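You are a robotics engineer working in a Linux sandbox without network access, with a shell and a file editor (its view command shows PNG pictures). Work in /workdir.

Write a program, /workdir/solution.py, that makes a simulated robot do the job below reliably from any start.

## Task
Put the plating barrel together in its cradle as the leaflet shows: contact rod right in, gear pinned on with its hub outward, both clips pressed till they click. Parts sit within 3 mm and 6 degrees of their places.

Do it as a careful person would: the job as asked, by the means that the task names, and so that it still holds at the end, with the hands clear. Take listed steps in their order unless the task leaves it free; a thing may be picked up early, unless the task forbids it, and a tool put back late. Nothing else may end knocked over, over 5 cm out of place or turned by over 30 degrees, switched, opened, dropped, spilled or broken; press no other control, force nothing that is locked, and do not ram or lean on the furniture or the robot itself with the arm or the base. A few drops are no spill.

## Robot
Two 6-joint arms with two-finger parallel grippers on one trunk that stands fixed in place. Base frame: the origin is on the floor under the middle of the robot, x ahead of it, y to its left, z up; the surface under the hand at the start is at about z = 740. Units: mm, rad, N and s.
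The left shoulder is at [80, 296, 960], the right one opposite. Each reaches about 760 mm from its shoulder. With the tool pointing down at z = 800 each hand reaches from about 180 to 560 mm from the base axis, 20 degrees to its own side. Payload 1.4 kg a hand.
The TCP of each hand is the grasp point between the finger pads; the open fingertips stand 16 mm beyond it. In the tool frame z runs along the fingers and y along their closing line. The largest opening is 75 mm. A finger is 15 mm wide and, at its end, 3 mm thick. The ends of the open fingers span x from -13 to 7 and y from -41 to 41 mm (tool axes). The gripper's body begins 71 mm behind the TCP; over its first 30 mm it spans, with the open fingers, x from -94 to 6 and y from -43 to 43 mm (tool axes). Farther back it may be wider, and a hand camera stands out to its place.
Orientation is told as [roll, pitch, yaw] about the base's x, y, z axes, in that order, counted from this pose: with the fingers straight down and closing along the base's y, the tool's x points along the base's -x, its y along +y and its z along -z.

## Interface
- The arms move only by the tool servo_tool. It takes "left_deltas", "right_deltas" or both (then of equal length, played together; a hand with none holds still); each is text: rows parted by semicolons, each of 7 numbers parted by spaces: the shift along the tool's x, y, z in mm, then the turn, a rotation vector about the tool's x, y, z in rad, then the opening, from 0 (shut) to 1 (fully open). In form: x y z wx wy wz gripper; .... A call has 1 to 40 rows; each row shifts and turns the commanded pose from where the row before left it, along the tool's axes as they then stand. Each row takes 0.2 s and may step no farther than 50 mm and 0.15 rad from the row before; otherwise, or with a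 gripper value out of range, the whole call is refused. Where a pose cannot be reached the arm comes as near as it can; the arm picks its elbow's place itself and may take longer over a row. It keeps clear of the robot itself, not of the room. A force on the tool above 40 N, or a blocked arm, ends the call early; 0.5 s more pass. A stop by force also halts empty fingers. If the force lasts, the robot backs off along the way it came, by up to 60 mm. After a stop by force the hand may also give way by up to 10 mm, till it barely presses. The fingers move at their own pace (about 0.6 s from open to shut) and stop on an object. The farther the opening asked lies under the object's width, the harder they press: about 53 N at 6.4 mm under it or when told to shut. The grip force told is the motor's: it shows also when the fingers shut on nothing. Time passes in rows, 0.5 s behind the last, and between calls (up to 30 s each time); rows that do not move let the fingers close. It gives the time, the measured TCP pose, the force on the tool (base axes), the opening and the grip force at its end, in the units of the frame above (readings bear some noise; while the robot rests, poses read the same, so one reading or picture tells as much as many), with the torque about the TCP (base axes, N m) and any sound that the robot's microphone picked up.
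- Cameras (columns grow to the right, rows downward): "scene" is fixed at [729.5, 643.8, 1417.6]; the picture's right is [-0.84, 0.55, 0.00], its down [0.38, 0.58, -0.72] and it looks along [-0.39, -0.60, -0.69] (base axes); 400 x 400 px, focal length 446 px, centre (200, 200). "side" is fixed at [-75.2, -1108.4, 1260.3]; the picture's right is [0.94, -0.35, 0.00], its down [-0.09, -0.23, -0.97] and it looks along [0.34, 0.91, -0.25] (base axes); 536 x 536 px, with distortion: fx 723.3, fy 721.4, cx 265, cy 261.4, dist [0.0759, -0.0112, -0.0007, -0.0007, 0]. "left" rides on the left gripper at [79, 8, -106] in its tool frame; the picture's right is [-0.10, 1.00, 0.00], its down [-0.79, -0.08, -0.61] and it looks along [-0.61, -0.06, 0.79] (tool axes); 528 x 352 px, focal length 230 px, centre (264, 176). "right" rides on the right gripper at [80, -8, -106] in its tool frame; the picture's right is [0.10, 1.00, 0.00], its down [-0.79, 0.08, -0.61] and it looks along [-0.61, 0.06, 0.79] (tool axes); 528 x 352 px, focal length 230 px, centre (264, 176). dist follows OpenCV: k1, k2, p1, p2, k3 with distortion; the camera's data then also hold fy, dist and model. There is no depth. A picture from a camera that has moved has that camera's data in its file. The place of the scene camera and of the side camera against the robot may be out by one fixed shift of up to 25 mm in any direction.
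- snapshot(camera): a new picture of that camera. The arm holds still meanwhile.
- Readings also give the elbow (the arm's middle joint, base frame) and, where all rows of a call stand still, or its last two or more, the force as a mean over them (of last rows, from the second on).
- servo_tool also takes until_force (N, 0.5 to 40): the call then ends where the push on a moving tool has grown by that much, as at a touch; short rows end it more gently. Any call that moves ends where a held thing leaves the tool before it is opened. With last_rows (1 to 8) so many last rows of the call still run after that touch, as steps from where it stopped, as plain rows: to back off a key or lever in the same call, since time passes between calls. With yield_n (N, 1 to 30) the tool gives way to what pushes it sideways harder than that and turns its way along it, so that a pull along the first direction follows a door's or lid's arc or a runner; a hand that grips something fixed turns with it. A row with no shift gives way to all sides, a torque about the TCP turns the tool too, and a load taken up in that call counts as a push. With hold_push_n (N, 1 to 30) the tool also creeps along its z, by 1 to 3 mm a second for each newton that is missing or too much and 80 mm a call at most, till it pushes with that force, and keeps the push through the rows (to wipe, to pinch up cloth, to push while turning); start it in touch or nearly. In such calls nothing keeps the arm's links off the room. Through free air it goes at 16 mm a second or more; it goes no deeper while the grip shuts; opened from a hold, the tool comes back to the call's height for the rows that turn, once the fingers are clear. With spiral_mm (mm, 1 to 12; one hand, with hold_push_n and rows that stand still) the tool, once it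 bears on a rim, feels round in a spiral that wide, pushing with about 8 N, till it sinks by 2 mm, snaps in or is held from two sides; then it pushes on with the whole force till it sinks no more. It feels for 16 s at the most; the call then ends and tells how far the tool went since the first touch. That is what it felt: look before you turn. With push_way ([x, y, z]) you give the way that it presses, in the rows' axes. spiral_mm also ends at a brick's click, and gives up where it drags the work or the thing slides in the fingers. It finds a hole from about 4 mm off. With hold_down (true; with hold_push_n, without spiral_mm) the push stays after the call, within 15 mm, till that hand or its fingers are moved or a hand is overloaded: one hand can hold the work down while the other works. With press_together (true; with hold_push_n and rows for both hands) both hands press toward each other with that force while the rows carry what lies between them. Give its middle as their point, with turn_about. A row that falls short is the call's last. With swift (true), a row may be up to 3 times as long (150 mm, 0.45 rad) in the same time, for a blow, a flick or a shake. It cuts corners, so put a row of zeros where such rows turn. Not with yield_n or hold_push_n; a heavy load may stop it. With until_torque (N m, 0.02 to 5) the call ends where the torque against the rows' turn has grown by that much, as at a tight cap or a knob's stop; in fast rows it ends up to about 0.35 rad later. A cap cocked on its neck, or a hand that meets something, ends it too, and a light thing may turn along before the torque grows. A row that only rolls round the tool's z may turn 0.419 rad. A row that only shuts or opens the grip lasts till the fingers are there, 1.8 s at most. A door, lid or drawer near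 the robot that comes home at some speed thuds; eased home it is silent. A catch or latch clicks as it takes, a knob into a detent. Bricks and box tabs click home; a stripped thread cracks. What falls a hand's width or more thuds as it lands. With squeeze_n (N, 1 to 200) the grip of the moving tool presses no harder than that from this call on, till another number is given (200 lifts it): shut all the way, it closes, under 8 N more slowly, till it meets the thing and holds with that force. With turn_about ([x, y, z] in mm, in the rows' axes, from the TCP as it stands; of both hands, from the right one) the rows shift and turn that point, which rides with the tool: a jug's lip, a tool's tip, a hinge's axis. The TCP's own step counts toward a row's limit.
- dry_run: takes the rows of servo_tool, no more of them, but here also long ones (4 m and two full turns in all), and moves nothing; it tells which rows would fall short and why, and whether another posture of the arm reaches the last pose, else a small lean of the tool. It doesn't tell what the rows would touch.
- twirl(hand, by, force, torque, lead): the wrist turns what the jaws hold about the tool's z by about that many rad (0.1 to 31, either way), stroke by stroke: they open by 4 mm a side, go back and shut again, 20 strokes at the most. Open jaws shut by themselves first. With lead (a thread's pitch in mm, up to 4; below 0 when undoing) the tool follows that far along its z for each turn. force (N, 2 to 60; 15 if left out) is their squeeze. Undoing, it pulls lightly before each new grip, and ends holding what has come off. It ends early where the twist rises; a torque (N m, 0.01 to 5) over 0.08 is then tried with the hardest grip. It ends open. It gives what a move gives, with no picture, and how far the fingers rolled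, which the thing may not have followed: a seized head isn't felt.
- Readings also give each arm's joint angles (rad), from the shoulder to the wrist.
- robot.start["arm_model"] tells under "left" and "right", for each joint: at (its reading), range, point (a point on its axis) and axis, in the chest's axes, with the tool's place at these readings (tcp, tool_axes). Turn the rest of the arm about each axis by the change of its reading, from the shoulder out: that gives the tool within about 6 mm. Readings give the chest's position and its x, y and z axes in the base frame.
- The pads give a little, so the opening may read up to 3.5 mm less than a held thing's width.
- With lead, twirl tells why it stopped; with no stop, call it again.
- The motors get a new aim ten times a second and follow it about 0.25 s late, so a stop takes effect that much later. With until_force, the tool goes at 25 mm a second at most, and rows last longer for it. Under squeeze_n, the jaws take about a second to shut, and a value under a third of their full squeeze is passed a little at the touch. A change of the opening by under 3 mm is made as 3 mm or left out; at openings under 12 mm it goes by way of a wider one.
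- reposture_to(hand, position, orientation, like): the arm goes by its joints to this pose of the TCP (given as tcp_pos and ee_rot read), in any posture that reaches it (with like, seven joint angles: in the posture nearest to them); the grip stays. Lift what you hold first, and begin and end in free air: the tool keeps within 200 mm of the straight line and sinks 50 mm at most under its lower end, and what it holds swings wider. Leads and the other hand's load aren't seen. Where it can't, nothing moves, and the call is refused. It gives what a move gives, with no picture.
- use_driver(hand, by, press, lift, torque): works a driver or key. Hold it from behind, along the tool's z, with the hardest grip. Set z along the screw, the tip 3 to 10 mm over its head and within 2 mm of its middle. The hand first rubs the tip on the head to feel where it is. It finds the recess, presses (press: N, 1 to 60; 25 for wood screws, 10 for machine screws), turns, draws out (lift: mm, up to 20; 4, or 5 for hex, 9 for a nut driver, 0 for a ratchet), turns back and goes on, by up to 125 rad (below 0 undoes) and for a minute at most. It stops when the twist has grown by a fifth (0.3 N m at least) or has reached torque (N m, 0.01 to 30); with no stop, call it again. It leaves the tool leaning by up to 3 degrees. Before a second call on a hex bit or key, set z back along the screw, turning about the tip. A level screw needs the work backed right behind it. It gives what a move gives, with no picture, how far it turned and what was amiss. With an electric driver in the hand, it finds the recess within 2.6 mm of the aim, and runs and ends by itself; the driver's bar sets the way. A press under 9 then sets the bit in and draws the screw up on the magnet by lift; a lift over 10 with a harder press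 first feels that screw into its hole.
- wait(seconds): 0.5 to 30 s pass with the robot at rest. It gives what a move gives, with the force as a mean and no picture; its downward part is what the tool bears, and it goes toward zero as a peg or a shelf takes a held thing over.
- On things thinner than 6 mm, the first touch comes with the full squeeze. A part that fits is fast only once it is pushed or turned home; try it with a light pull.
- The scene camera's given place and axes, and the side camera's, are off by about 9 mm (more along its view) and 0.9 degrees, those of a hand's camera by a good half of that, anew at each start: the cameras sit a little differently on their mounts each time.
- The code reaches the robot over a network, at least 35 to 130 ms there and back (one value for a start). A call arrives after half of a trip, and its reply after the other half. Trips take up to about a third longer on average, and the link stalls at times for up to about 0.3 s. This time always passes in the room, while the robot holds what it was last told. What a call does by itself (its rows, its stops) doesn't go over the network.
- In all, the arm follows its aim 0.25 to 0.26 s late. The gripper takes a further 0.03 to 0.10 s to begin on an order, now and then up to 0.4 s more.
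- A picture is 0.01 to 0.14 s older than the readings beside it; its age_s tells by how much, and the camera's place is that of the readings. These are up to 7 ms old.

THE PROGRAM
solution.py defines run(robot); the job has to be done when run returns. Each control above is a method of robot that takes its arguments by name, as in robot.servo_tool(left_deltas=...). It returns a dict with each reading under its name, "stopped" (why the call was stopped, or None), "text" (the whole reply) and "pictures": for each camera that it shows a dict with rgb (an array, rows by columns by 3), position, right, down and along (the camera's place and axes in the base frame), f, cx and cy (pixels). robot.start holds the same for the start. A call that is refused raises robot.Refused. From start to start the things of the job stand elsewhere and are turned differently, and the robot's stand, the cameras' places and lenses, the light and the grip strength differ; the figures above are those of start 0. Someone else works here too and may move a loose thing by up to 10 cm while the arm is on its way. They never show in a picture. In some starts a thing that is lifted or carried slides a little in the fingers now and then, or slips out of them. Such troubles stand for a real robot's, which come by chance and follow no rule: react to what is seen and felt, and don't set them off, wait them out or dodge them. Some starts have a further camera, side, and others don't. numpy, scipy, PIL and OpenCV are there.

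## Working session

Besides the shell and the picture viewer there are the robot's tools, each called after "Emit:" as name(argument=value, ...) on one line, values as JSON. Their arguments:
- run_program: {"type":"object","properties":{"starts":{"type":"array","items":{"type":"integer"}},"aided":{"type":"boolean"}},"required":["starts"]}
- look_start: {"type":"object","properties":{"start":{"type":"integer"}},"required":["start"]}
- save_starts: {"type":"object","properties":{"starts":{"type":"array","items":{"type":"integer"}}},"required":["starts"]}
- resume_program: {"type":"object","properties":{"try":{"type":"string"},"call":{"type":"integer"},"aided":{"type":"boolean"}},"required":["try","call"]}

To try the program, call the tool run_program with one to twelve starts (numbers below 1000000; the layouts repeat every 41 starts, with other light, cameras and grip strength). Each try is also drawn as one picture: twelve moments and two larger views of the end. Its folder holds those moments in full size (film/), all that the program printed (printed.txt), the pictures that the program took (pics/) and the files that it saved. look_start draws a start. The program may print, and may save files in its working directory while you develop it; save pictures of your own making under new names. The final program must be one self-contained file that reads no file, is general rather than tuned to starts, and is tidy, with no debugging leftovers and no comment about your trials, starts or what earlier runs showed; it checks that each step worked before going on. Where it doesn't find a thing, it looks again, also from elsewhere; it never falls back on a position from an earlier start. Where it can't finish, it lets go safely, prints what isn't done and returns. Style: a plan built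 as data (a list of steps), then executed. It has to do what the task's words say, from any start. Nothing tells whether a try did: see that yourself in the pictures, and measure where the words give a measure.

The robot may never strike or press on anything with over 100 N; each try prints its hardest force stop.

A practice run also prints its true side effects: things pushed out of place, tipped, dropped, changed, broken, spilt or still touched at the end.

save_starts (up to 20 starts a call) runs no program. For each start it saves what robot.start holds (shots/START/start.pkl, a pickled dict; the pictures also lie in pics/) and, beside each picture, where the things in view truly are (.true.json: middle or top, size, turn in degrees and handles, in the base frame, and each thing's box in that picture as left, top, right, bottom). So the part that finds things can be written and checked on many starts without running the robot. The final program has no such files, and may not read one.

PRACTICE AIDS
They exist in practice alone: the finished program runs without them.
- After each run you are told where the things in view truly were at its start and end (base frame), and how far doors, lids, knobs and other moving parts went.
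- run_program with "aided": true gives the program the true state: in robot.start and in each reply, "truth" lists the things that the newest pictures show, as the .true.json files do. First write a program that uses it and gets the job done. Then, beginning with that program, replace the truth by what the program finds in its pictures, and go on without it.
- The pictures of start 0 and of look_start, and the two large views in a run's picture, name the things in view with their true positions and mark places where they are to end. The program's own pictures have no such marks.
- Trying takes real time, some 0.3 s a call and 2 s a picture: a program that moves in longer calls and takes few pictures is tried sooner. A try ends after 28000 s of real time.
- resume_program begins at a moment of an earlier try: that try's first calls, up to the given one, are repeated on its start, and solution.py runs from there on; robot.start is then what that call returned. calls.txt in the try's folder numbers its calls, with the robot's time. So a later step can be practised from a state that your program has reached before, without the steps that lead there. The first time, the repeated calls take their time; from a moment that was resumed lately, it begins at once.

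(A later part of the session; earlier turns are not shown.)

View /workdir/v/m.png

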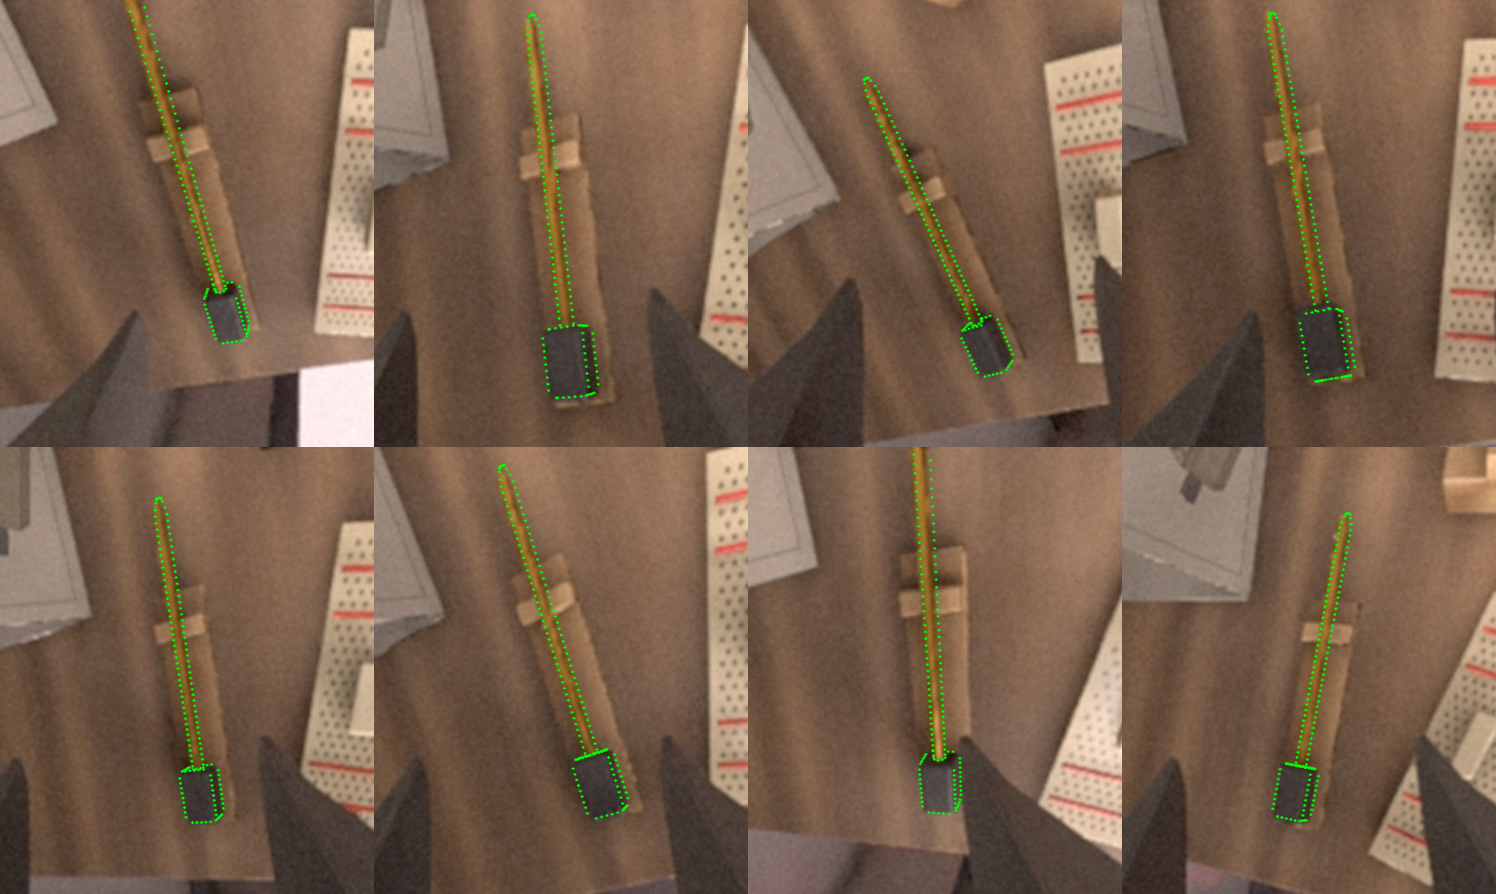

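```bash
cd /workdir; wc -l src/*.py dev/*.py; cat src/a_geometry.py src/b_vision.py
```

```text
   174 src/a_geometry.py
   244 src/b_vision.py
   113 src/c_arms.py
   139 src/d_shapes.py
   150 src/d_things.py
   165 src/e_motion.py
   136 src/f_sight.py
   281 src/g_look.py
   112 src/h_plan.py
   124 src/i_handle.py
   317 src/j_assemble.py
    44 dev/cal.py
    19 dev/cal_drum.py
    34 dev/cal_drum0.py
    31 dev/cal_grip.py
    80 dev/cal_grip2.py
    80 dev/cal_grip3.py
    15 dev/cu.py
     4 dev/dump.py
    16 dev/env.py
    49 dev/fake.py
    25 dev/fake2.py
    10 dev/find.py
    40 dev/kin.py
    69 dev/lab.py
    22 dev/layouts.py
    15 dev/mont.py
    24 dev/ov.py
    65 dev/pshape.py
    20 dev/rec.py
    28 dev/rp.py
    21 dev/shapes.py
     2 dev/sub.py
    13 dev/t1.py
    14 dev/t10.py
    19 dev/t11.py
    14 dev/t12.py
    13 dev/t13.py
     5 dev/t14.py
    35 dev/t15.py
    29 dev/t16.py
    12 dev/t17.py
    10 dev/t18.py
    12 dev/t19.py
    16 dev/t2.py
    27 dev/t20.py
    20 dev/t21.py
    17 dev/t22.py
    11 dev/t23.py
    18 dev/t3.py
     8 dev/t4.py
     9 dev/t5.py
    21 dev/t6.py
    20 dev/t7.py
    34 dev/t8.py
    10 dev/t9.py
    21 dev/told.py
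   199 dev/vis.py
    77 dev/x1.py
    48 dev/x2.py
    19 dev/x3.py
   114 dev/x4.py
  3533 total
import itertools
from dataclasses import dataclass

import cv2
import numpy as np
from scipy.optimize import least_squares
from scipy.spatial import ConvexHull
from scipy.spatial.transform import Rotation

HANDS = ("left", "right")
DEG = np.pi / 180
EX, EY, EZ = np.eye(3)


# ---------------------------------------------------------------- geometry

def unit(v):
    v = np.asarray(v, float)
    return v / (np.linalg.norm(v, axis=-1, keepdims=True) + 1e-12)


def shift(x, y=None, z=None):
    p = np.asarray(x, float) if y is None else np.stack(np.broadcast_arrays(x, y, z), -1)
    M = np.tile(np.eye(4), p.shape[:-1] + (1, 1))
    M[..., :3, 3] = p
    return M


def spin(axis, angle):
    """The turn about axis 0, 1 or 2; like most helpers here it also takes whole arrays."""
    M = np.tile(np.eye(4), np.shape(angle) + (1, 1))
    i, j = (axis + 1) % 3, (axis + 2) % 3
    M[..., i, i] = M[..., j, j] = np.cos(angle)
    M[..., j, i] = np.sin(angle)
    M[..., i, j] = -M[..., j, i]
    return M


def frame(axes, origin):
    M = shift(origin)
    M[..., :3, :3] = Rotation.from_matrix(axes).as_matrix()
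    return M


def twist(x):
    x = np.asarray(x, float)
    M = shift(x[..., :3])
    M[..., :3, :3] = Rotation.from_rotvec(x[..., 3:]).as_matrix()
    return M


def untwist(M):
    return np.concatenate([M[..., :3, 3], Rotation.from_matrix(M[..., :3, :3]).as_rotvec()], -1)


def inv(M):
    out = np.zeros_like(M)
    out[..., :3, :3] = np.swapaxes(M[..., :3, :3], -1, -2)
    out[..., :3, 3:] = -out[..., :3, :3] @ M[..., :3, 3:]
    out[..., 3, 3] = 1
    return out


def put(M, points):
    return np.asarray(points, float) @ np.swapaxes(M[..., :3, :3], -1, -2) + (
        M[..., None, :3, 3] if M.ndim > 2 else M[:3, 3])


def gap(A, B):
    """Distance and angle between two poses."""
    chord = np.linalg.norm(A[..., :3, :3] - B[..., :3, :3], axis=(-1, -2))
    return np.linalg.norm(A[..., :3, 3] - B[..., :3, 3], axis=-1), 2 * np.arcsin(np.minimum(1, chord / np.sqrt(8)))


def between(A, B, steps):
    return A @ twist(np.outer(np.arange(1, steps + 1) / steps, untwist(inv(A) @ B)))


def combos(*values):
    return [np.ravel(g) for g in np.meshgrid(*values, indexing="ij")]


def circle(centre, axis, radius, n):
    axis = unit(axis)
    u = unit(np.cross(axis, EZ if abs(axis[2]) < 0.9 else EX))
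    t = np.arange(n) * 2 * np.pi / n
    return centre + radius * (np.outer(np.cos(t), u) + np.outer(np.sin(t), np.cross(axis, u)))


def corners(x, y, z):
    return np.array(list(itertools.product(x, y, z)), float)


def faces(points):
    planes = ConvexHull(points).equations
    return planes[np.unique(np.round(planes, 3), axis=0, return_index=True)[1]]


def bound(points):
    """The middle and the radius of a ball around the points."""
    middle = (points.min(0) + points.max(0)) / 2
    return np.r_[middle, np.linalg.norm(points - middle, axis=1).max()]


def sure(*deviations):
    return np.diag(1 / np.array(deviations, float) ** 2)


def turned(information, M):
    """What is known of a pose in an outer frame, told in the frame M."""
    R = np.kron(np.eye(2), M[:3, :3])
    R[:3, 3:] = np.cross(M[:3, 3], M[:3, :3].T).T
    return R.T @ information @ R


def about(point, M):
    """The move M, carried out about a point."""
    return shift(point) @ M @ shift(-np.asarray(point, float))


def spread_out(points, n):
    """n of the points, far from each other."""
    chosen, far = [], np.linalg.norm(points - points.mean(0), axis=1)
    for _ in range(n):
        chosen.append(points[far.argmax()])
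        near = np.linalg.norm(points - chosen[-1], axis=1)
        far = near if len(chosen) == 1 else np.minimum(far, near)
    return np.array(chosen)


HERE = np.eye(4)
DOWN = spin(1, np.pi)


# ---------------------------------------------------------------- arm kinematics
# A posture: the shoulder's yaw, three pitches (shoulder, elbow, wrist), the wrist's side swing and its roll.

LOW = np.array([-2.55, -1.536, -1.536, -3.107, -1.536, -2.06])
HIGH = np.array([2.55, 2.059, 1.483, -0.035, 1.536, 2.06])
LINKS = shift([(0, 0, 0), (20, 0, 0), (0, 0, 264), (245, 0, 60), (0, 0, -74), (0, 0, 0)])
AXES = (2, 1, 1, 1, 0, 2)
FLANGE = DOWN @ shift(44, 0, 166.3)


def chain(base, posture):
    """The frames of the six joints and of the tool."""
    frames = [base]
    for k in range(6):
        frames.append(frames[-1] @ LINKS[k] @ spin(AXES[k], posture[..., k]))
    return frames[1:] + [frames[-1] @ FLANGE]


def solve(base, tool):
    """The posture for a tool pose, and by how many radians it stays inside the joints' ranges."""
    wrist = inv(base) @ tool @ inv(FLANGE)
    x, y, z = np.moveaxis(wrist[..., :3, 3], -1, 0)
    yaw = np.arctan2(y, x)
    R = spin(2, -yaw) @ wrist
    pitch = np.arctan2(R[..., 0, 2], R[..., 2, 2])
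    swing = -np.arcsin(np.clip(R[..., 1, 2], -1, 1))
    roll = np.arctan2(R[..., 1, 0], R[..., 1, 1])
    out, up = np.hypot(x, y) - 20 + 74 * np.sin(pitch), z + 74 * np.cos(pitch)
    upper, fore = 264, np.hypot(245, 60)
    cosine = (out ** 2 + up ** 2 - upper ** 2 - fore ** 2) / (2 * upper * fore)
    bend = np.arccos(np.clip(cosine, -1, 1))
    shoulder = np.arctan2(out, up) - np.arctan2(fore * np.sin(bend), upper + fore * np.cos(bend))
    elbow = bend - np.arctan2(245, 60)
    posture = np.stack([yaw, shoulder, elbow, pitch - shoulder - elbow, swing, roll], -1)
    room = np.minimum(posture - LOW, HIGH - posture).min(-1)
    return posture, np.minimum(room, 0.6 * (bend - 0.22))


def read_pose(reply, hand):
    return frame(Rotation.from_euler("xyz", reply[hand + "_ee_rot"]).as_matrix(), reply[hand + "_tcp_pos"]) @ DOWN
# ---------------------------------------------------------------- shapes, and fitting them to pictures

class Shape:
    """A thing as convex solids, with points along the edges that a camera can see."""

    def __init__(self, step):
        self.step = step
        self.points, self.tangents, self.weights = np.zeros((0, 3)), np.zeros((0, 3)), np.zeros(0)
        self.hulls, self.solids, self.rounds, self.bounds = [], [], [], np.zeros((0, 4))

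    def add(self, points, tangents, weight):
        self.points = np.vstack([self.points, points])
        self.tangents = np.vstack([self.tangents, unit(tangents)])
        self.weights = np.r_[self.weights, np.full(len(points), weight)]

    def path(self, points, weight=1.0, shut=False):
        points = np.array(points, float)
        for a, b in zip(points, np.roll(points, -1, 0) if shut else points[1:]):
            length = np.linalg.norm(b - a)
            n = max(1, round((length - 2) / self.step))
            along = 0.5 + ((np.arange(n) + 0.5) / n - 0.5) * max(0, 1 - 2 / length)
            self.add(a + np.outer(along, b - a), np.tile(b - a, (n, 1)), weight)

    def ring(self, centre, axis, radius, weight=1.0):
        points = circle(np.array(centre, float), axis, radius, max(8, round(6.3 * radius / self.step)))
        self.add(points, np.cross(axis, points - centre), weight)

    def solid(self, points):
        points = np.array(points, float)
        self.hulls.append(points)
        self.solids.append(faces(points))
        self.bounds = np.vstack([self.bounds, bound(points)])

    def prism(self, near, far, weight=1.0):
        self.solid(np.vstack([near, far]))
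        if weight:
            self.path(near, weight, True)
            self.path(far, weight, True)
            for edge in zip(near, far):
                self.path(edge, weight)

    def box(self, x, y, z, weight=1.0):
        base = [(x[0], y[0]), (x[1], y[0]), (x[1], y[1]), (x[0], y[1])]
        self.prism([(*p, z[0]) for p in base], [(*p, z[1]) for p in base], weight)

    def soft_box(self, x, y, z, radius, weight=1.0):
        """A box with rounded edges, of which only the outline is trusted."""
        inner = corners(*[(low + radius, high - radius) for low, high in (x, y, z)])
        self.solid((inner[:, None] + radius * unit(corners(*[(-1, 0, 1)] * 3))).reshape(-1, 3))
        self.rounds += [(a, b, (radius, radius), weight * 25 / np.linalg.norm(a - b))
                        for a, b in itertools.combinations(inner, 2) if (a != b).sum() == 1]

    def round(self, a, b, radii, rims=(1, 1), weight=1.0):
        a, b = np.array(a, float), np.array(b, float)
        self.solid(np.vstack([circle(a, b - a, radii[0], 16), circle(b, b - a, radii[1], 16)]))
        for centre, radius, rim in zip((a, b), radii, rims):
            if rim:
                self.ring(centre, b - a, radius, rim)
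        if weight:
            self.rounds.append((a, b, radii, weight))

    def edges(self, eye):
        """The sharp edges, and the outlines of the round solids as seen from there."""
        points, tangents, weights = [self.points], [self.tangents], [self.weights]
        for a, b, (ra, rb), weight in self.rounds:
            axis = unit(b - a)
            toward = eye - a - axis * ((eye - a) @ axis)
            lean = min(0.99, (ra + rb) / 2 / (np.linalg.norm(toward) + 1e-9))
            n = max(2, round(np.linalg.norm(b - a) / self.step))
            for sign in (1, -1):
                out = lean * unit(toward) + sign * np.sqrt(1 - lean ** 2) * np.cross(axis, unit(toward))
                side = b + rb * out - a - ra * out
                points.append(a + ra * out + np.outer((np.arange(n) + 0.5) / n, side))
                tangents.append(np.tile(unit(side), (n, 1)))
                weights.append(np.full(n, weight))
        return np.vstack(points), np.vstack(tangents), np.concatenate(weights)

    def hides(self, eye, points, grow=-0.15):
        hidden = np.zeros(len(points), bool)
        if not (len(points) and self.solids):
            return hidden
        target = bound(points)
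        line, middles = target[:3] - eye, self.bounds[:, :3] - eye
        along = np.clip(middles @ line / (line @ line), 0, 1)
        near = np.linalg.norm(middles - np.outer(along, line), axis=1) < self.bounds[:, 3] + target[3] + 2 * abs(grow)
        for planes in itertools.compress(self.solids, near):
            slope = (points - eye) @ planes[:, :3].T
            at = (grow - planes[:, :3] @ eye - planes[:, 3]) / np.where(np.abs(slope) < 1e-9, 1e-9, slope)
            hidden |= np.where(slope < 0, at, 0).max(1) < np.where(slope >= 0, at, 1).min(1).clip(max=1)
        return hidden


class Lens:
    """What a hand camera would see. A view takes a shape into the camera's frame."""

    def __init__(self, data):
        self.focal = data["f"]
        self.centre = np.array([data["cx"], data["cy"]]) - 0.5
        self.size = np.array(data["rgb"].shape[1::-1])

    def project(self, points):
        return points[..., :2] / np.maximum(points[..., 2:], 1) * self.focal + self.centre

    def rays(self, pixels):
        return np.c_[(pixels - self.centre) / self.focal, np.ones(len(pixels))]

    def open_to(self, points, covers):
        """Which points lie in the picture, clear of the covers: (shape, view, growth) each."""
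        pixels = self.project(points)
        seen = (points[:, 2] > 15) & (pixels > 2).all(1) & (pixels < self.size - 3).all(1)
        for shape, view, grow in covers:
            back = inv(view)
            seen[seen] = ~shape.hides(back[:3, 3], put(back, points[seen]), grow)
        return seen

    def outline(self, shape, view, covers=()):
        """The edge points in sight, with their pixels, their normals in the picture and their weights."""
        points, tangents, weights = shape.edges(inv(view)[:3, 3])
        seen = self.open_to(put(view, points), [(shape, view, -0.15), *covers])
        points, pixels = points[seen], self.project(put(view, points[seen]))
        run = self.project(put(view, points + tangents[seen])) - pixels
        spacing = np.minimum(1, np.linalg.norm(run, axis=1) * shape.step / 3)
        return points, pixels, unit(run[:, ::-1] * [-1, 1]), weights[seen] * spacing

    def slopes(self, view, points, normals):
        """How far edge points move along their normals as the shape shifts and turns in its own frame."""
        at = put(view, points)
        push = (self.focal / at[:, 2:] * np.c_[normals, -(normals * at[:, :2]).sum(1) / at[:, 2]]) @ view[:3, :3]
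        return np.c_[push, np.cross(points, push)]


TINTS = {"red": lambda warm, sun: (warm > 0.3) & (warm > 1.6 * sun + 0.45),
         "yellow": lambda warm, sun: (sun > 0.3) & (sun > 1.3 * warm + 0.15),
         "green": lambda warm, sun: (warm < -0.18) & (sun > -0.07),
         "blue": lambda warm, sun: (warm < -0.1) & (sun < -0.1) & (warm + sun < -0.33),
         "grey": lambda warm, sun: (warm < 0.08) & (sun < 0.02),
         "cream": lambda warm, sun: (np.abs(warm) < 0.075) & (np.abs(sun - 0.02) < 0.09) & (sun > warm - 0.065)}


class Picture(Lens):
    GAMMA = 2.4

    def __init__(self, data):
        super().__init__(data)
        self.rgb = data["rgb"].astype(np.float32)
        self.linear = cv2.GaussianBlur((self.rgb / 255 + 0.05) ** self.GAMMA, (0, 0), 0.6)
        red, green, blue = np.log(cv2.GaussianBlur(self.rgb, (0, 0), 0.7) + 8).transpose(2, 0, 1)
        self.chroma = np.dstack([red - green, green - blue])
        self.maps = {}

    def tinted(self, tint, cast):
        """Where the picture has this tint; cast is the chroma that this camera gives the drum's cream."""
        if tint not in self.maps:
            warm, sun = (self.chroma - cast).transpose(2, 0, 1)
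            self.maps[tint] = TINTS[tint](warm, sun)
        return self.maps[tint]

    def at(self, image, pixels):
        column, row = np.moveaxis(np.clip(np.round(pixels).astype(int), 0, self.size - 1), -1, 0)
        return image[row, column]

    def edge_maps(self, spread):
        """For eight directions: how much of such an edge lies near each pixel."""
        if spread not in self.maps:
            smooth = cv2.GaussianBlur(self.rgb, (0, 0), 0.85)
            gain = 0.25 / np.sqrt(20 + smooth.mean(2, keepdims=True))
            gx, gy = cv2.Sobel(smooth, -1, 1, 0) * gain, cv2.Sobel(smooth, -1, 0, 1) * gain
            xx, xy, yy = (gx * gx).sum(2), (gx * gy).sum(2), (gy * gy).sum(2)
            disc = cv2.getStructuringElement(cv2.MORPH_ELLIPSE, (2 * int(spread) + 1,) * 2)
            maps = []
            for angle in np.arange(8) * np.pi / 8:
                c, s = float(np.cos(angle)), float(np.sin(angle))
                power = c * c * xx + 2 * c * s * xy + s * s * yy
                edge = (power / (xx + yy + 1e-6)) ** 6 * power / (power + 3)
                maps.append(cv2.GaussianBlur(cv2.dilate(edge, disc), (0, 0), 0.6 * spread))
            self.maps[spread] = (255 * np.array(maps)).round().astype(np.uint8)
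        return self.maps[spread]

    def agreement(self, pixels, normals, weights, spread):
        """How well each of many placings of an outline lies on the picture's edges."""
        direction = np.round(np.arctan2(normals[:, 1], normals[:, 0]) * 8 / np.pi).astype(int) % 8
        at = np.round(pixels).astype(int)
        inside = ((at >= 0) & (at < self.size)).all(-1)
        found = self.edge_maps(spread)[direction, at[..., 1] * inside, at[..., 0] * inside]
        return np.where(inside, found, 25).astype(np.float32) @ weights / (255 * weights.sum())

    def crossings(self, pixels, normals, reach):
        """The steps in colour along each normal: where they lie and how clear they are."""
        along = np.arange(-reach - 1, reach + 1.01, 0.5)
        lines = pixels[:, None] + along[:, None] * normals[:, None]
        beside = (normals[:, ::-1] * [1, -1])[:, None]
        light = sum(cv2.remap(self.linear, (lines + k * beside).astype(np.float32), None, cv2.INTER_LINEAR,
                              borderMode=cv2.BORDER_REPLICATE) for k in (-1, 0, 1)) / 3
        step = np.linalg.norm(light[:, 2:] - light[:, :-2], axis=2)
        a, b, c = step[:, :-2], step[:, 1:-1], step[:, 2:]
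        peak = (b > a) & (b >= c)
        shown = 255 * light ** (1 / self.GAMMA)
        height = peak * 0.6 * np.linalg.norm(shown[:, 4:] - shown[:, :-4], axis=2) / np.sqrt(8 + shown[:, 2:-2].mean(2))
        clear = height ** 2 / (height ** 2 + 1) * np.minimum(1, height / (0.5 * height.max(1, keepdims=True) + 1e-9))
        return along[2:-2] + 0.25 * peak * (a - c) / np.minimum(a - 2 * b + c, -1e-9), clear

    def search(self, shape, view, moves, covers=(), spread=1.5, keep=3):
        """The views that suit best among those made by these moves in the camera's frame."""
        points, _, normals, weights = self.outline(shape, view, covers)
        if len(points) < 6:
            return []
        few = slice(None, None, 1 + len(points) // 160)
        points = put(view, points[few]).astype(np.float32)
        marks = np.concatenate([self.agreement(self.project(put(some, points)), normals[few], weights[few], spread)
                                for some in np.array_split(moves, 1 + len(moves) // 2000)])
        middles = self.project(put(moves, points.mean(0)[None])[:, 0])
        found = []
        for _ in range(keep):
            best = marks.argmax()
            found.append(moves[best] @ view)
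            marks[np.abs(middles - middles[best]).max(1) < 2 * spread] = -1
        return found


class Fit:
    """A shape's view, fitted to the edges in a picture (or in a list of pictures that share it)."""

    def __init__(self, shape, pictures, covers, guess, expected, prior, blurs):
        self.pose, self.information, self.quality, self.amount = guess, np.zeros((6, 6)), 0.0, 0.0
        pictures = pictures if isinstance(pictures, list) else [pictures]
        for blur in blurs:
            points, pixels, normals, weights = pictures[0].outline(shape, self.pose, covers)
            if len(points) < 6:
                self.quality = 0.0
                return
            found = [picture.crossings(pixels, normals, max(2.5, np.ceil(2 * blur))) for picture in pictures]
            places, clear = map(np.concatenate, zip(*found))
            slopes = np.tile(pictures[0].slopes(self.pose, points, normals), (len(pictures), 1))
            weights = np.tile(weights, len(pictures))
            off, move, rows = untwist(inv(expected) @ self.pose), np.zeros(6), np.arange(len(weights))
            for _ in range(3):
                match = clear / (1 + ((places - (slopes @ move)[:, None]) / blur) ** 2) ** 2
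                best = match.argmax(1)
                trust = weights * match[rows, best] / (0.25 + blur ** 2 / 2)
                self.information = slopes.T @ (slopes * trust[:, None])
                move = np.linalg.solve(self.information + prior, slopes.T @ (trust * places[rows, best]) - prior @ off)
            self.pose = self.pose @ twist(move)
            self.amount = weights.sum()
            self.quality = weights @ match[rows, best] / self.amount
```

```bash
cd /workdir; cat src/c_arms.py src/d_shapes.py
```

```text
# ---------------------------------------------------------------- the arms' bodies and their errors

def finger_points():
    """Points on one finger (y counts outward from its pad), each with the room it is given."""
    rows = []
    for z, back, thick, room in ((18, -8, 2.4, 0), (12, -13, 3.3, 0), (5, -19, 4.4, 0.5), (-3, -27, 5.5, 1),
                                 (-12, -35, 6.7, 1.5), (-22, -43, 11, 2.5), (-32, -53, 15.5, 3.5),
                                 (-44, -66, 21, 5), (-56, -84, 25, 6)):
        xs = np.linspace(6, back, 2 + int((6 - back) / (10 + 2 * room)))
        rows += [(x + 1.4, y, z - 1.8, room) for x in xs for y in (room, thick)]
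    return np.array(rows)


FINGER = finger_points()
PALM = np.array([(x, y, -84, 19) for x in (-80, -56, -32, -8) for y in (-29, 0, 29)]
                + [(x, y, z, 6.6) for x in (-91, 3) for y in (-40, 0, 40) for z in (-71, -98)]
                + [(-44, 0, z, 36) for z in (-115, -140, -170, -195)] + [(-82, 0, -108, 17)]
                + [(87, y, -117, 20) for y in (-7, 7)] + [(x, 0, -119, 15.5) for x in (8, 32, 56)], float)
LIMBS = {1: [(0, 0, z, 55) for z in (110, 160, 210, 264)],
         2: [(x, 0, 60, 48) for x in (0, 50, 100, 150, 200, 245)],
         3: [(0, 0, -30, 48), (62, 0, -74, 46)]}


def hand_balls(width):
    return np.vstack([PALM] + [FINGER * [1, s, 1, 1] + [0, s * width / 2, 0, 0] for s in (1, -1)])


def gravity_loads(base, posture):
    """About how far the arm's own weight bends each joint, or takes up its play, from -1 to 1."""
    frames = chain(base, posture)
    torques = np.zeros(np.shape(posture))
    for link, middle, weight in ((1, (0, 0, 150), 12), (2, (130, 0, 50), 10), (3, (20, 0, -60), 7), (5, (0, 0, -60), 8)):
        at = frames[link][..., :3, :3] @ np.array(middle, float) + frames[link][..., :3, 3]
        for k in range(1, link + 1):
            moment = np.cross(at - frames[k][..., :3, 3], [0, 0, -weight])
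            torques[..., k] += (moment * frames[k][..., :3, AXES[k]]).sum(-1) / 1000
    return np.tanh(torques / [1, 20, 12, 0.3, 0.2, 1])


class Arm:
    """One arm: what it reads, what it was told, and where that truly puts its tool."""

    DOUBT = np.array([5, 3, 3, 0.005, 0.012, 0.003] + [0.04] * 6 + [1e-5, 0.02, 0.02, 0.005, 0.006, 1e-5])

    def __init__(self, hand, start):
        self.hand = hand
        self.side = 1 if hand == "left" else -1
        axis = np.add(start["chest position"], start["arm_model"][hand]["point"][0])
        self.base = shift(axis[0], axis[1], start["chest position"][2])
        self.errors = np.zeros(18)
        self.mount = nominal_mount(self.side)
        self.cast = np.array([0.03, 0.15])
        self.opening = 75.0
        self.thing = self.held = self.gripped = None
        self.way_out = None
        self.read(start)
        self.forget_command()
        self.park = np.array([0.45 * self.side, -0.35, -0.1, -0.95, 0, 0])

    def read(self, reply):
        self.posture = solve(self.base, read_pose(reply, self.hand))[0]
        self.width = reply[self.hand + "_gripper_width"]
        self.force = np.array(reply.get(self.hand + "_mean force", reply[self.hand + "_force"]))

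    def forget_command(self):
        """told is the pose last commanded, aimed the posture meant by it, and trim the allowance for the joints' lag."""
        self.told, self.aimed, self.trim = chain(self.base, self.posture)[-1], self.posture, np.zeros(6)

    @property
    def load(self):
        """Balls that fill what the hand holds, in the tool's frame."""
        if self.thing:
            return np.c_[put(self.held, self.thing.kind.balls[:, :3]), self.thing.kind.balls[:, 3]]

    def frames(self, posture, errors=None):
        """The true frames; the errors are those of the stand, of the joints' zeros and of the joints' give."""
        e = self.errors if errors is None else errors
        return chain(self.base @ twist(e[:6]), posture + e[6:12] + e[12:] * gravity_loads(self.base, posture))

    def tool(self):
        return self.frames(self.posture)[-1]

    def reach(self, tool):
        """The readings at which the tool truly has this pose, and their room to the joints' ends."""
        e = self.errors
        true, room = solve(self.base @ twist(e[:6]), tool)
        posture = true - e[6:12]
        posture = posture - e[12:] * gravity_loads(self.base, posture)
        return posture, np.minimum(room, np.minimum(posture - LOW, HIGH - posture).min(-1))

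    def balls(self, posture, width, load=None):
        """Balls that fill the arm, the hand and its load: middles and radii."""
        frames = self.frames(posture)
        groups = [(frames[k], np.array(rows, float)) for k, rows in LIMBS.items()]
        groups.append((frames[-1], np.vstack([hand_balls(width)] + ([] if load is None else [load]))))
        return (np.concatenate([put(M, rows[:, :3]) for M, rows in groups], -2),
                np.concatenate([rows[:, 3] for _, rows in groups]))


def clearance(middles, radii, obstacles, enough=60.0):
    """The least distance of each set of balls from obstacles: (shape, pose, growth) each."""
    if middles.size > 300000:
        pieces = [np.array_split(each, 2) for each in (middles, np.broadcast_to(radii, middles.shape[:-1]))]
        return np.concatenate([clearance(*piece, obstacles, enough) for piece in zip(*pieces)])
    points, radii = middles.reshape(-1, 3), np.broadcast_to(radii, middles.shape[:-1]).ravel()
    least = np.full(len(points), enough)
    for shape, pose, grow in obstacles:
        ball = bound(np.vstack(shape.hulls))
        near = np.flatnonzero(np.linalg.norm(points - put(pose, ball[:3]), axis=1) - radii < ball[3] + enough)
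        local = put(inv(pose), points[near]).T
        distance = np.min([(planes[:, :3] @ local + planes[:, 3:]).max(0) for planes in shape.solids], 0)
        least[near] = np.minimum(least[near], distance - radii[near] - grow)
    return least.reshape(middles.shape[:-1]).min(-1)
# ---------------------------------------------------------------- the shapes of the hand and of the parts

def gripper_shape(side, width):
    """The fingers' edges as the hand's own camera sees them, and the solids that block its sight."""
    shape = Shape(2.5)

    def on(finger, points):
        points = np.array(points, float) * [1, finger, 1] + [0, finger * width / 2, 0]
        return put(twist([1.4, 0, -1.8, 0.0073, -0.0037, 0]), points) * [1, side, 1]

    for finger in (-1, 1):
        shape.path(on(finger, [(5.1, 2.4, 15.8), (6, 6.7, -12), (6.2, 20.1, -44.5)]))
        shape.path(on(finger, [(0, 0.4, 18), (-7.9, 0.6, 18.4), (-19.3, 0.4, 4.9), (-50.2, 2.4, -29.7)]))
        waist = list(corners((6, -34.5), (0.3, 6.7), (-12,)))
        shape.solid(on(finger, waist + list(corners((6, -8), (0, 2.4), (18,)))))
        shape.solid(on(finger, waist + [(6, 25, -53), (-60, 2, -40)] + list(corners((6, -80), (3, 24), (-61,)))))
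    shape.solid(on(1, corners((6.4, -45), (-36, 25), (-61.5, -74))))
    shape.solid(corners((0.7, -87), (-45, 45), (-70, -100)))
    shape.solid(corners((-8, -80), (-36, 36), (-100, -260)))
    for finger, line in ((-1, [(3.7, 26.2, -53.3), (6.1, 24, -60.2)]), (-1, [(3, 24.3, -60.8), (-40, 24.3, -60.7)]),
                         (1, [(4.5, 23.3, -52), (4.1, 23.5, -67)]), (1, [(-3.3, 24.6, -68.1), (-38.7, 24.6, -68.2)]),
                         (1, [(6.3, -30, -63.1), (6.5, -11, -63.3)]), (1, [(2.4, -36.1, -63.7), (1.8, -35.7, -70.4)])):
        shape.path(on(finger, line))
    shape.path(on(1, [(-1.7, -20.3 - width / 2, -69.1), (-1.5, 0.7 - width / 2, -69.4)]))
    return shape


def nominal_mount(side):
    right, along = np.array([-0.0973 * side, 0.9953, 0]), np.array([-0.609, -0.0595 * side, 0.791])
    return frame(np.c_[right, np.cross(along, right), along], (79.5, 7.7 * side, -106.4))


def drum_shape():
    """Origin on the axis, in the middle of the body; the bush points along y."""
    shape = Shape(4.0)
    section = [(-23.1, -40), (23.1, -40), (46.2, 0), (25, 36.7), (25, 52), (-25, 52), (-25, 36.7), (-46.2, 0)]
    for s in (-1, 1):
        flank = [(21, -40), (23.1, -40), (46.2, 0), (25, 36.7), (21, 36.7)]
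        shape.solid([(s * x, y, z) for x, z in flank for y in (-73, 73)])
        shape.solid([(x, s * y, z) for x, z in section if z < 50 for y in (65, 73)])
        shape.box((s * 21, s * 25), (-73, 73), (30, 52), 0)
        shape.box((-25, 25), (s * 65, s * 73), (30, 52), 0)
    shape.box((-23, 23), (-73, 73), (-40, -37), 0)
    ends = [np.array([(x, y, z) for x, z in section]) for y in (-73, 73)]
    for end in ends:
        shape.path(end, shut=True)
    for k, edge in enumerate(zip(*ends)):
        shape.path(edge, 0.3 if k in (3, 6) else 1)
    shape.path([(-21, -65, 52), (21, -65, 52), (21, 65, 52), (-21, 65, 52)], shut=True)
    shape.step = 2.5
    shape.round((0, 73, 0), (0, 95, 0), (11, 11))
    shape.ring((0, 95, 0), EY, 3.5)
    shape.round((0, -73, 0), (0, -85, 0), (11, 11), (0, 0.5), 0.5)
    shape.box((-6, 6), (-119, -85), (-6, 6))
    shape.ring((0, -111.5, 6), EZ, 2.5)
    shape.box((-48, 48), (-84, 84), (-68, -42), 0)
    for y in (-1, 1):
        shape.box((-30, 30), (y * 74, y * 84), (-45, -26), 0)
        for x in (-1, 1):
            shape.box((x * 24, x * 46), (y * 40, y * 64), (-45, -16), 0)
    return shape


def baffle_shape():
    """Origin in the middle of the hole."""
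    shape = Shape(3.0)
    shape.box((-20.2, 20.2), (-1.7, 1.7), (-40.4, 40.4))
    for y in (-1.7, 1.7):
        shape.ring((0, y, 0), EY, 6.45)
    return shape


def rod_shape():
    """Origin where the shaft leaves the head; the head points along y."""
    shape = Shape(3.0)
    shape.round((0, 0, 0), (0, -131, 0), (3, 3), (0.5, 0), 0.7)
    shape.round((0, -131, 0), (0, -137, 0), (3, 1.2), (0, 1))
    shape.soft_box((-9, 9), (0, 30), (-9, 9), 2.2, 2)
    return shape


def gear_shape():
    """Origin in the middle of the flat face; the hub points along z."""
    shape = Shape(2.0)
    shape.round((0, 0, 0), (0, 0, 7.9), (28, 28), (0, 0), 0)
    shape.round((0, 0, 8), (0, 0, 18), (13, 13), (0.5, 1))
    for z in (0, 18):
        shape.path([(-6.4, -6.4, z), (6.4, -6.4, z), (6.4, 6.4, z), (-6.4, 6.4, z)], 2, True)
    for z, weight in ((8, 0.5), (0, 0.25)):
        tooth = [(25, -1.9, z), (29, -0.87, z), (29, 0.87, z), (25, 1.9, z)]
        shape.path(put(spin(2, np.arange(28) * np.pi / 14), tooth).reshape(-1, 3), weight, True)
    return shape


def pin_shape():
    """Origin where the shank leaves the head; the head points along z."""
    shape = Shape(1.5)
    shape.round((0, 0, 0), (0, 0, 19), (6.4, 6.4))
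    shape.round((0, 0, 0), (0, 0, -19.3), (1.6, 1.6), (0, 0), 0.6)
    shape.round((0, 0, -19.3), (0, 0, -22.3), (1.6, 0.6), (0, 0.5), 0.6)
    return shape


def door_shape():
    """Origin in the middle of the plate's underside."""
    shape = Shape(4.0)
    shape.box((-24.9, 24.9), (-72.3, 72.3), (0.3, 3.8))
    shape.box((-5.6, 5.6), (-14.9, 14.9), (3.8, 19.4), 0.5)
    shape.box((-20, 20), (-64, 64), (-6, 0.3), 0.3)
    for y in (-56.1, -37, 37, 56.1):
        shape.box((-21.5, 21.5), (y - 1.4, y + 1.4), (3.8, 5.9), 0.5)
    return shape


def clip_shape():
    """Origin in the middle of the bridge's underside."""
    shape = Shape(2.0)
    shape.box((-28.3, 28.3), (-6.9, 6.9), (0, 3.5))
    shape.box((-7.9, 7.9), (-6.8, 6.8), (3.5, 17.4))
    leg = [(28.7, 0), (28.7, -13.4), (27.1, -13.4), (25.3, -9.9), (25.3, 0)]
    for s in (-1, 1):
        shape.prism(*([(s * x, y, z) for x, z in leg] for y in (-6.9, 6.9)))
    return shape


def blocks(*boxes):
    shape = Shape(4.0)
    for box in boxes:
        shape.box(*box, 0)
    return shape


def leaflet_shape():
    """Origin on the table, in the middle of the lower edge; the board leans back along x."""
    shape = Shape(8.0)
    face = [(0, -210, 2), (0, 210, 2), (185, 210, 265), (185, -210, 265)]
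    shape.path(face, shut=True)
    shape.solid(face + list(corners((0, 200), (-210, 210), (0,))) + [(200, y, 265) for y in (-210, 210)])
    return shape
```

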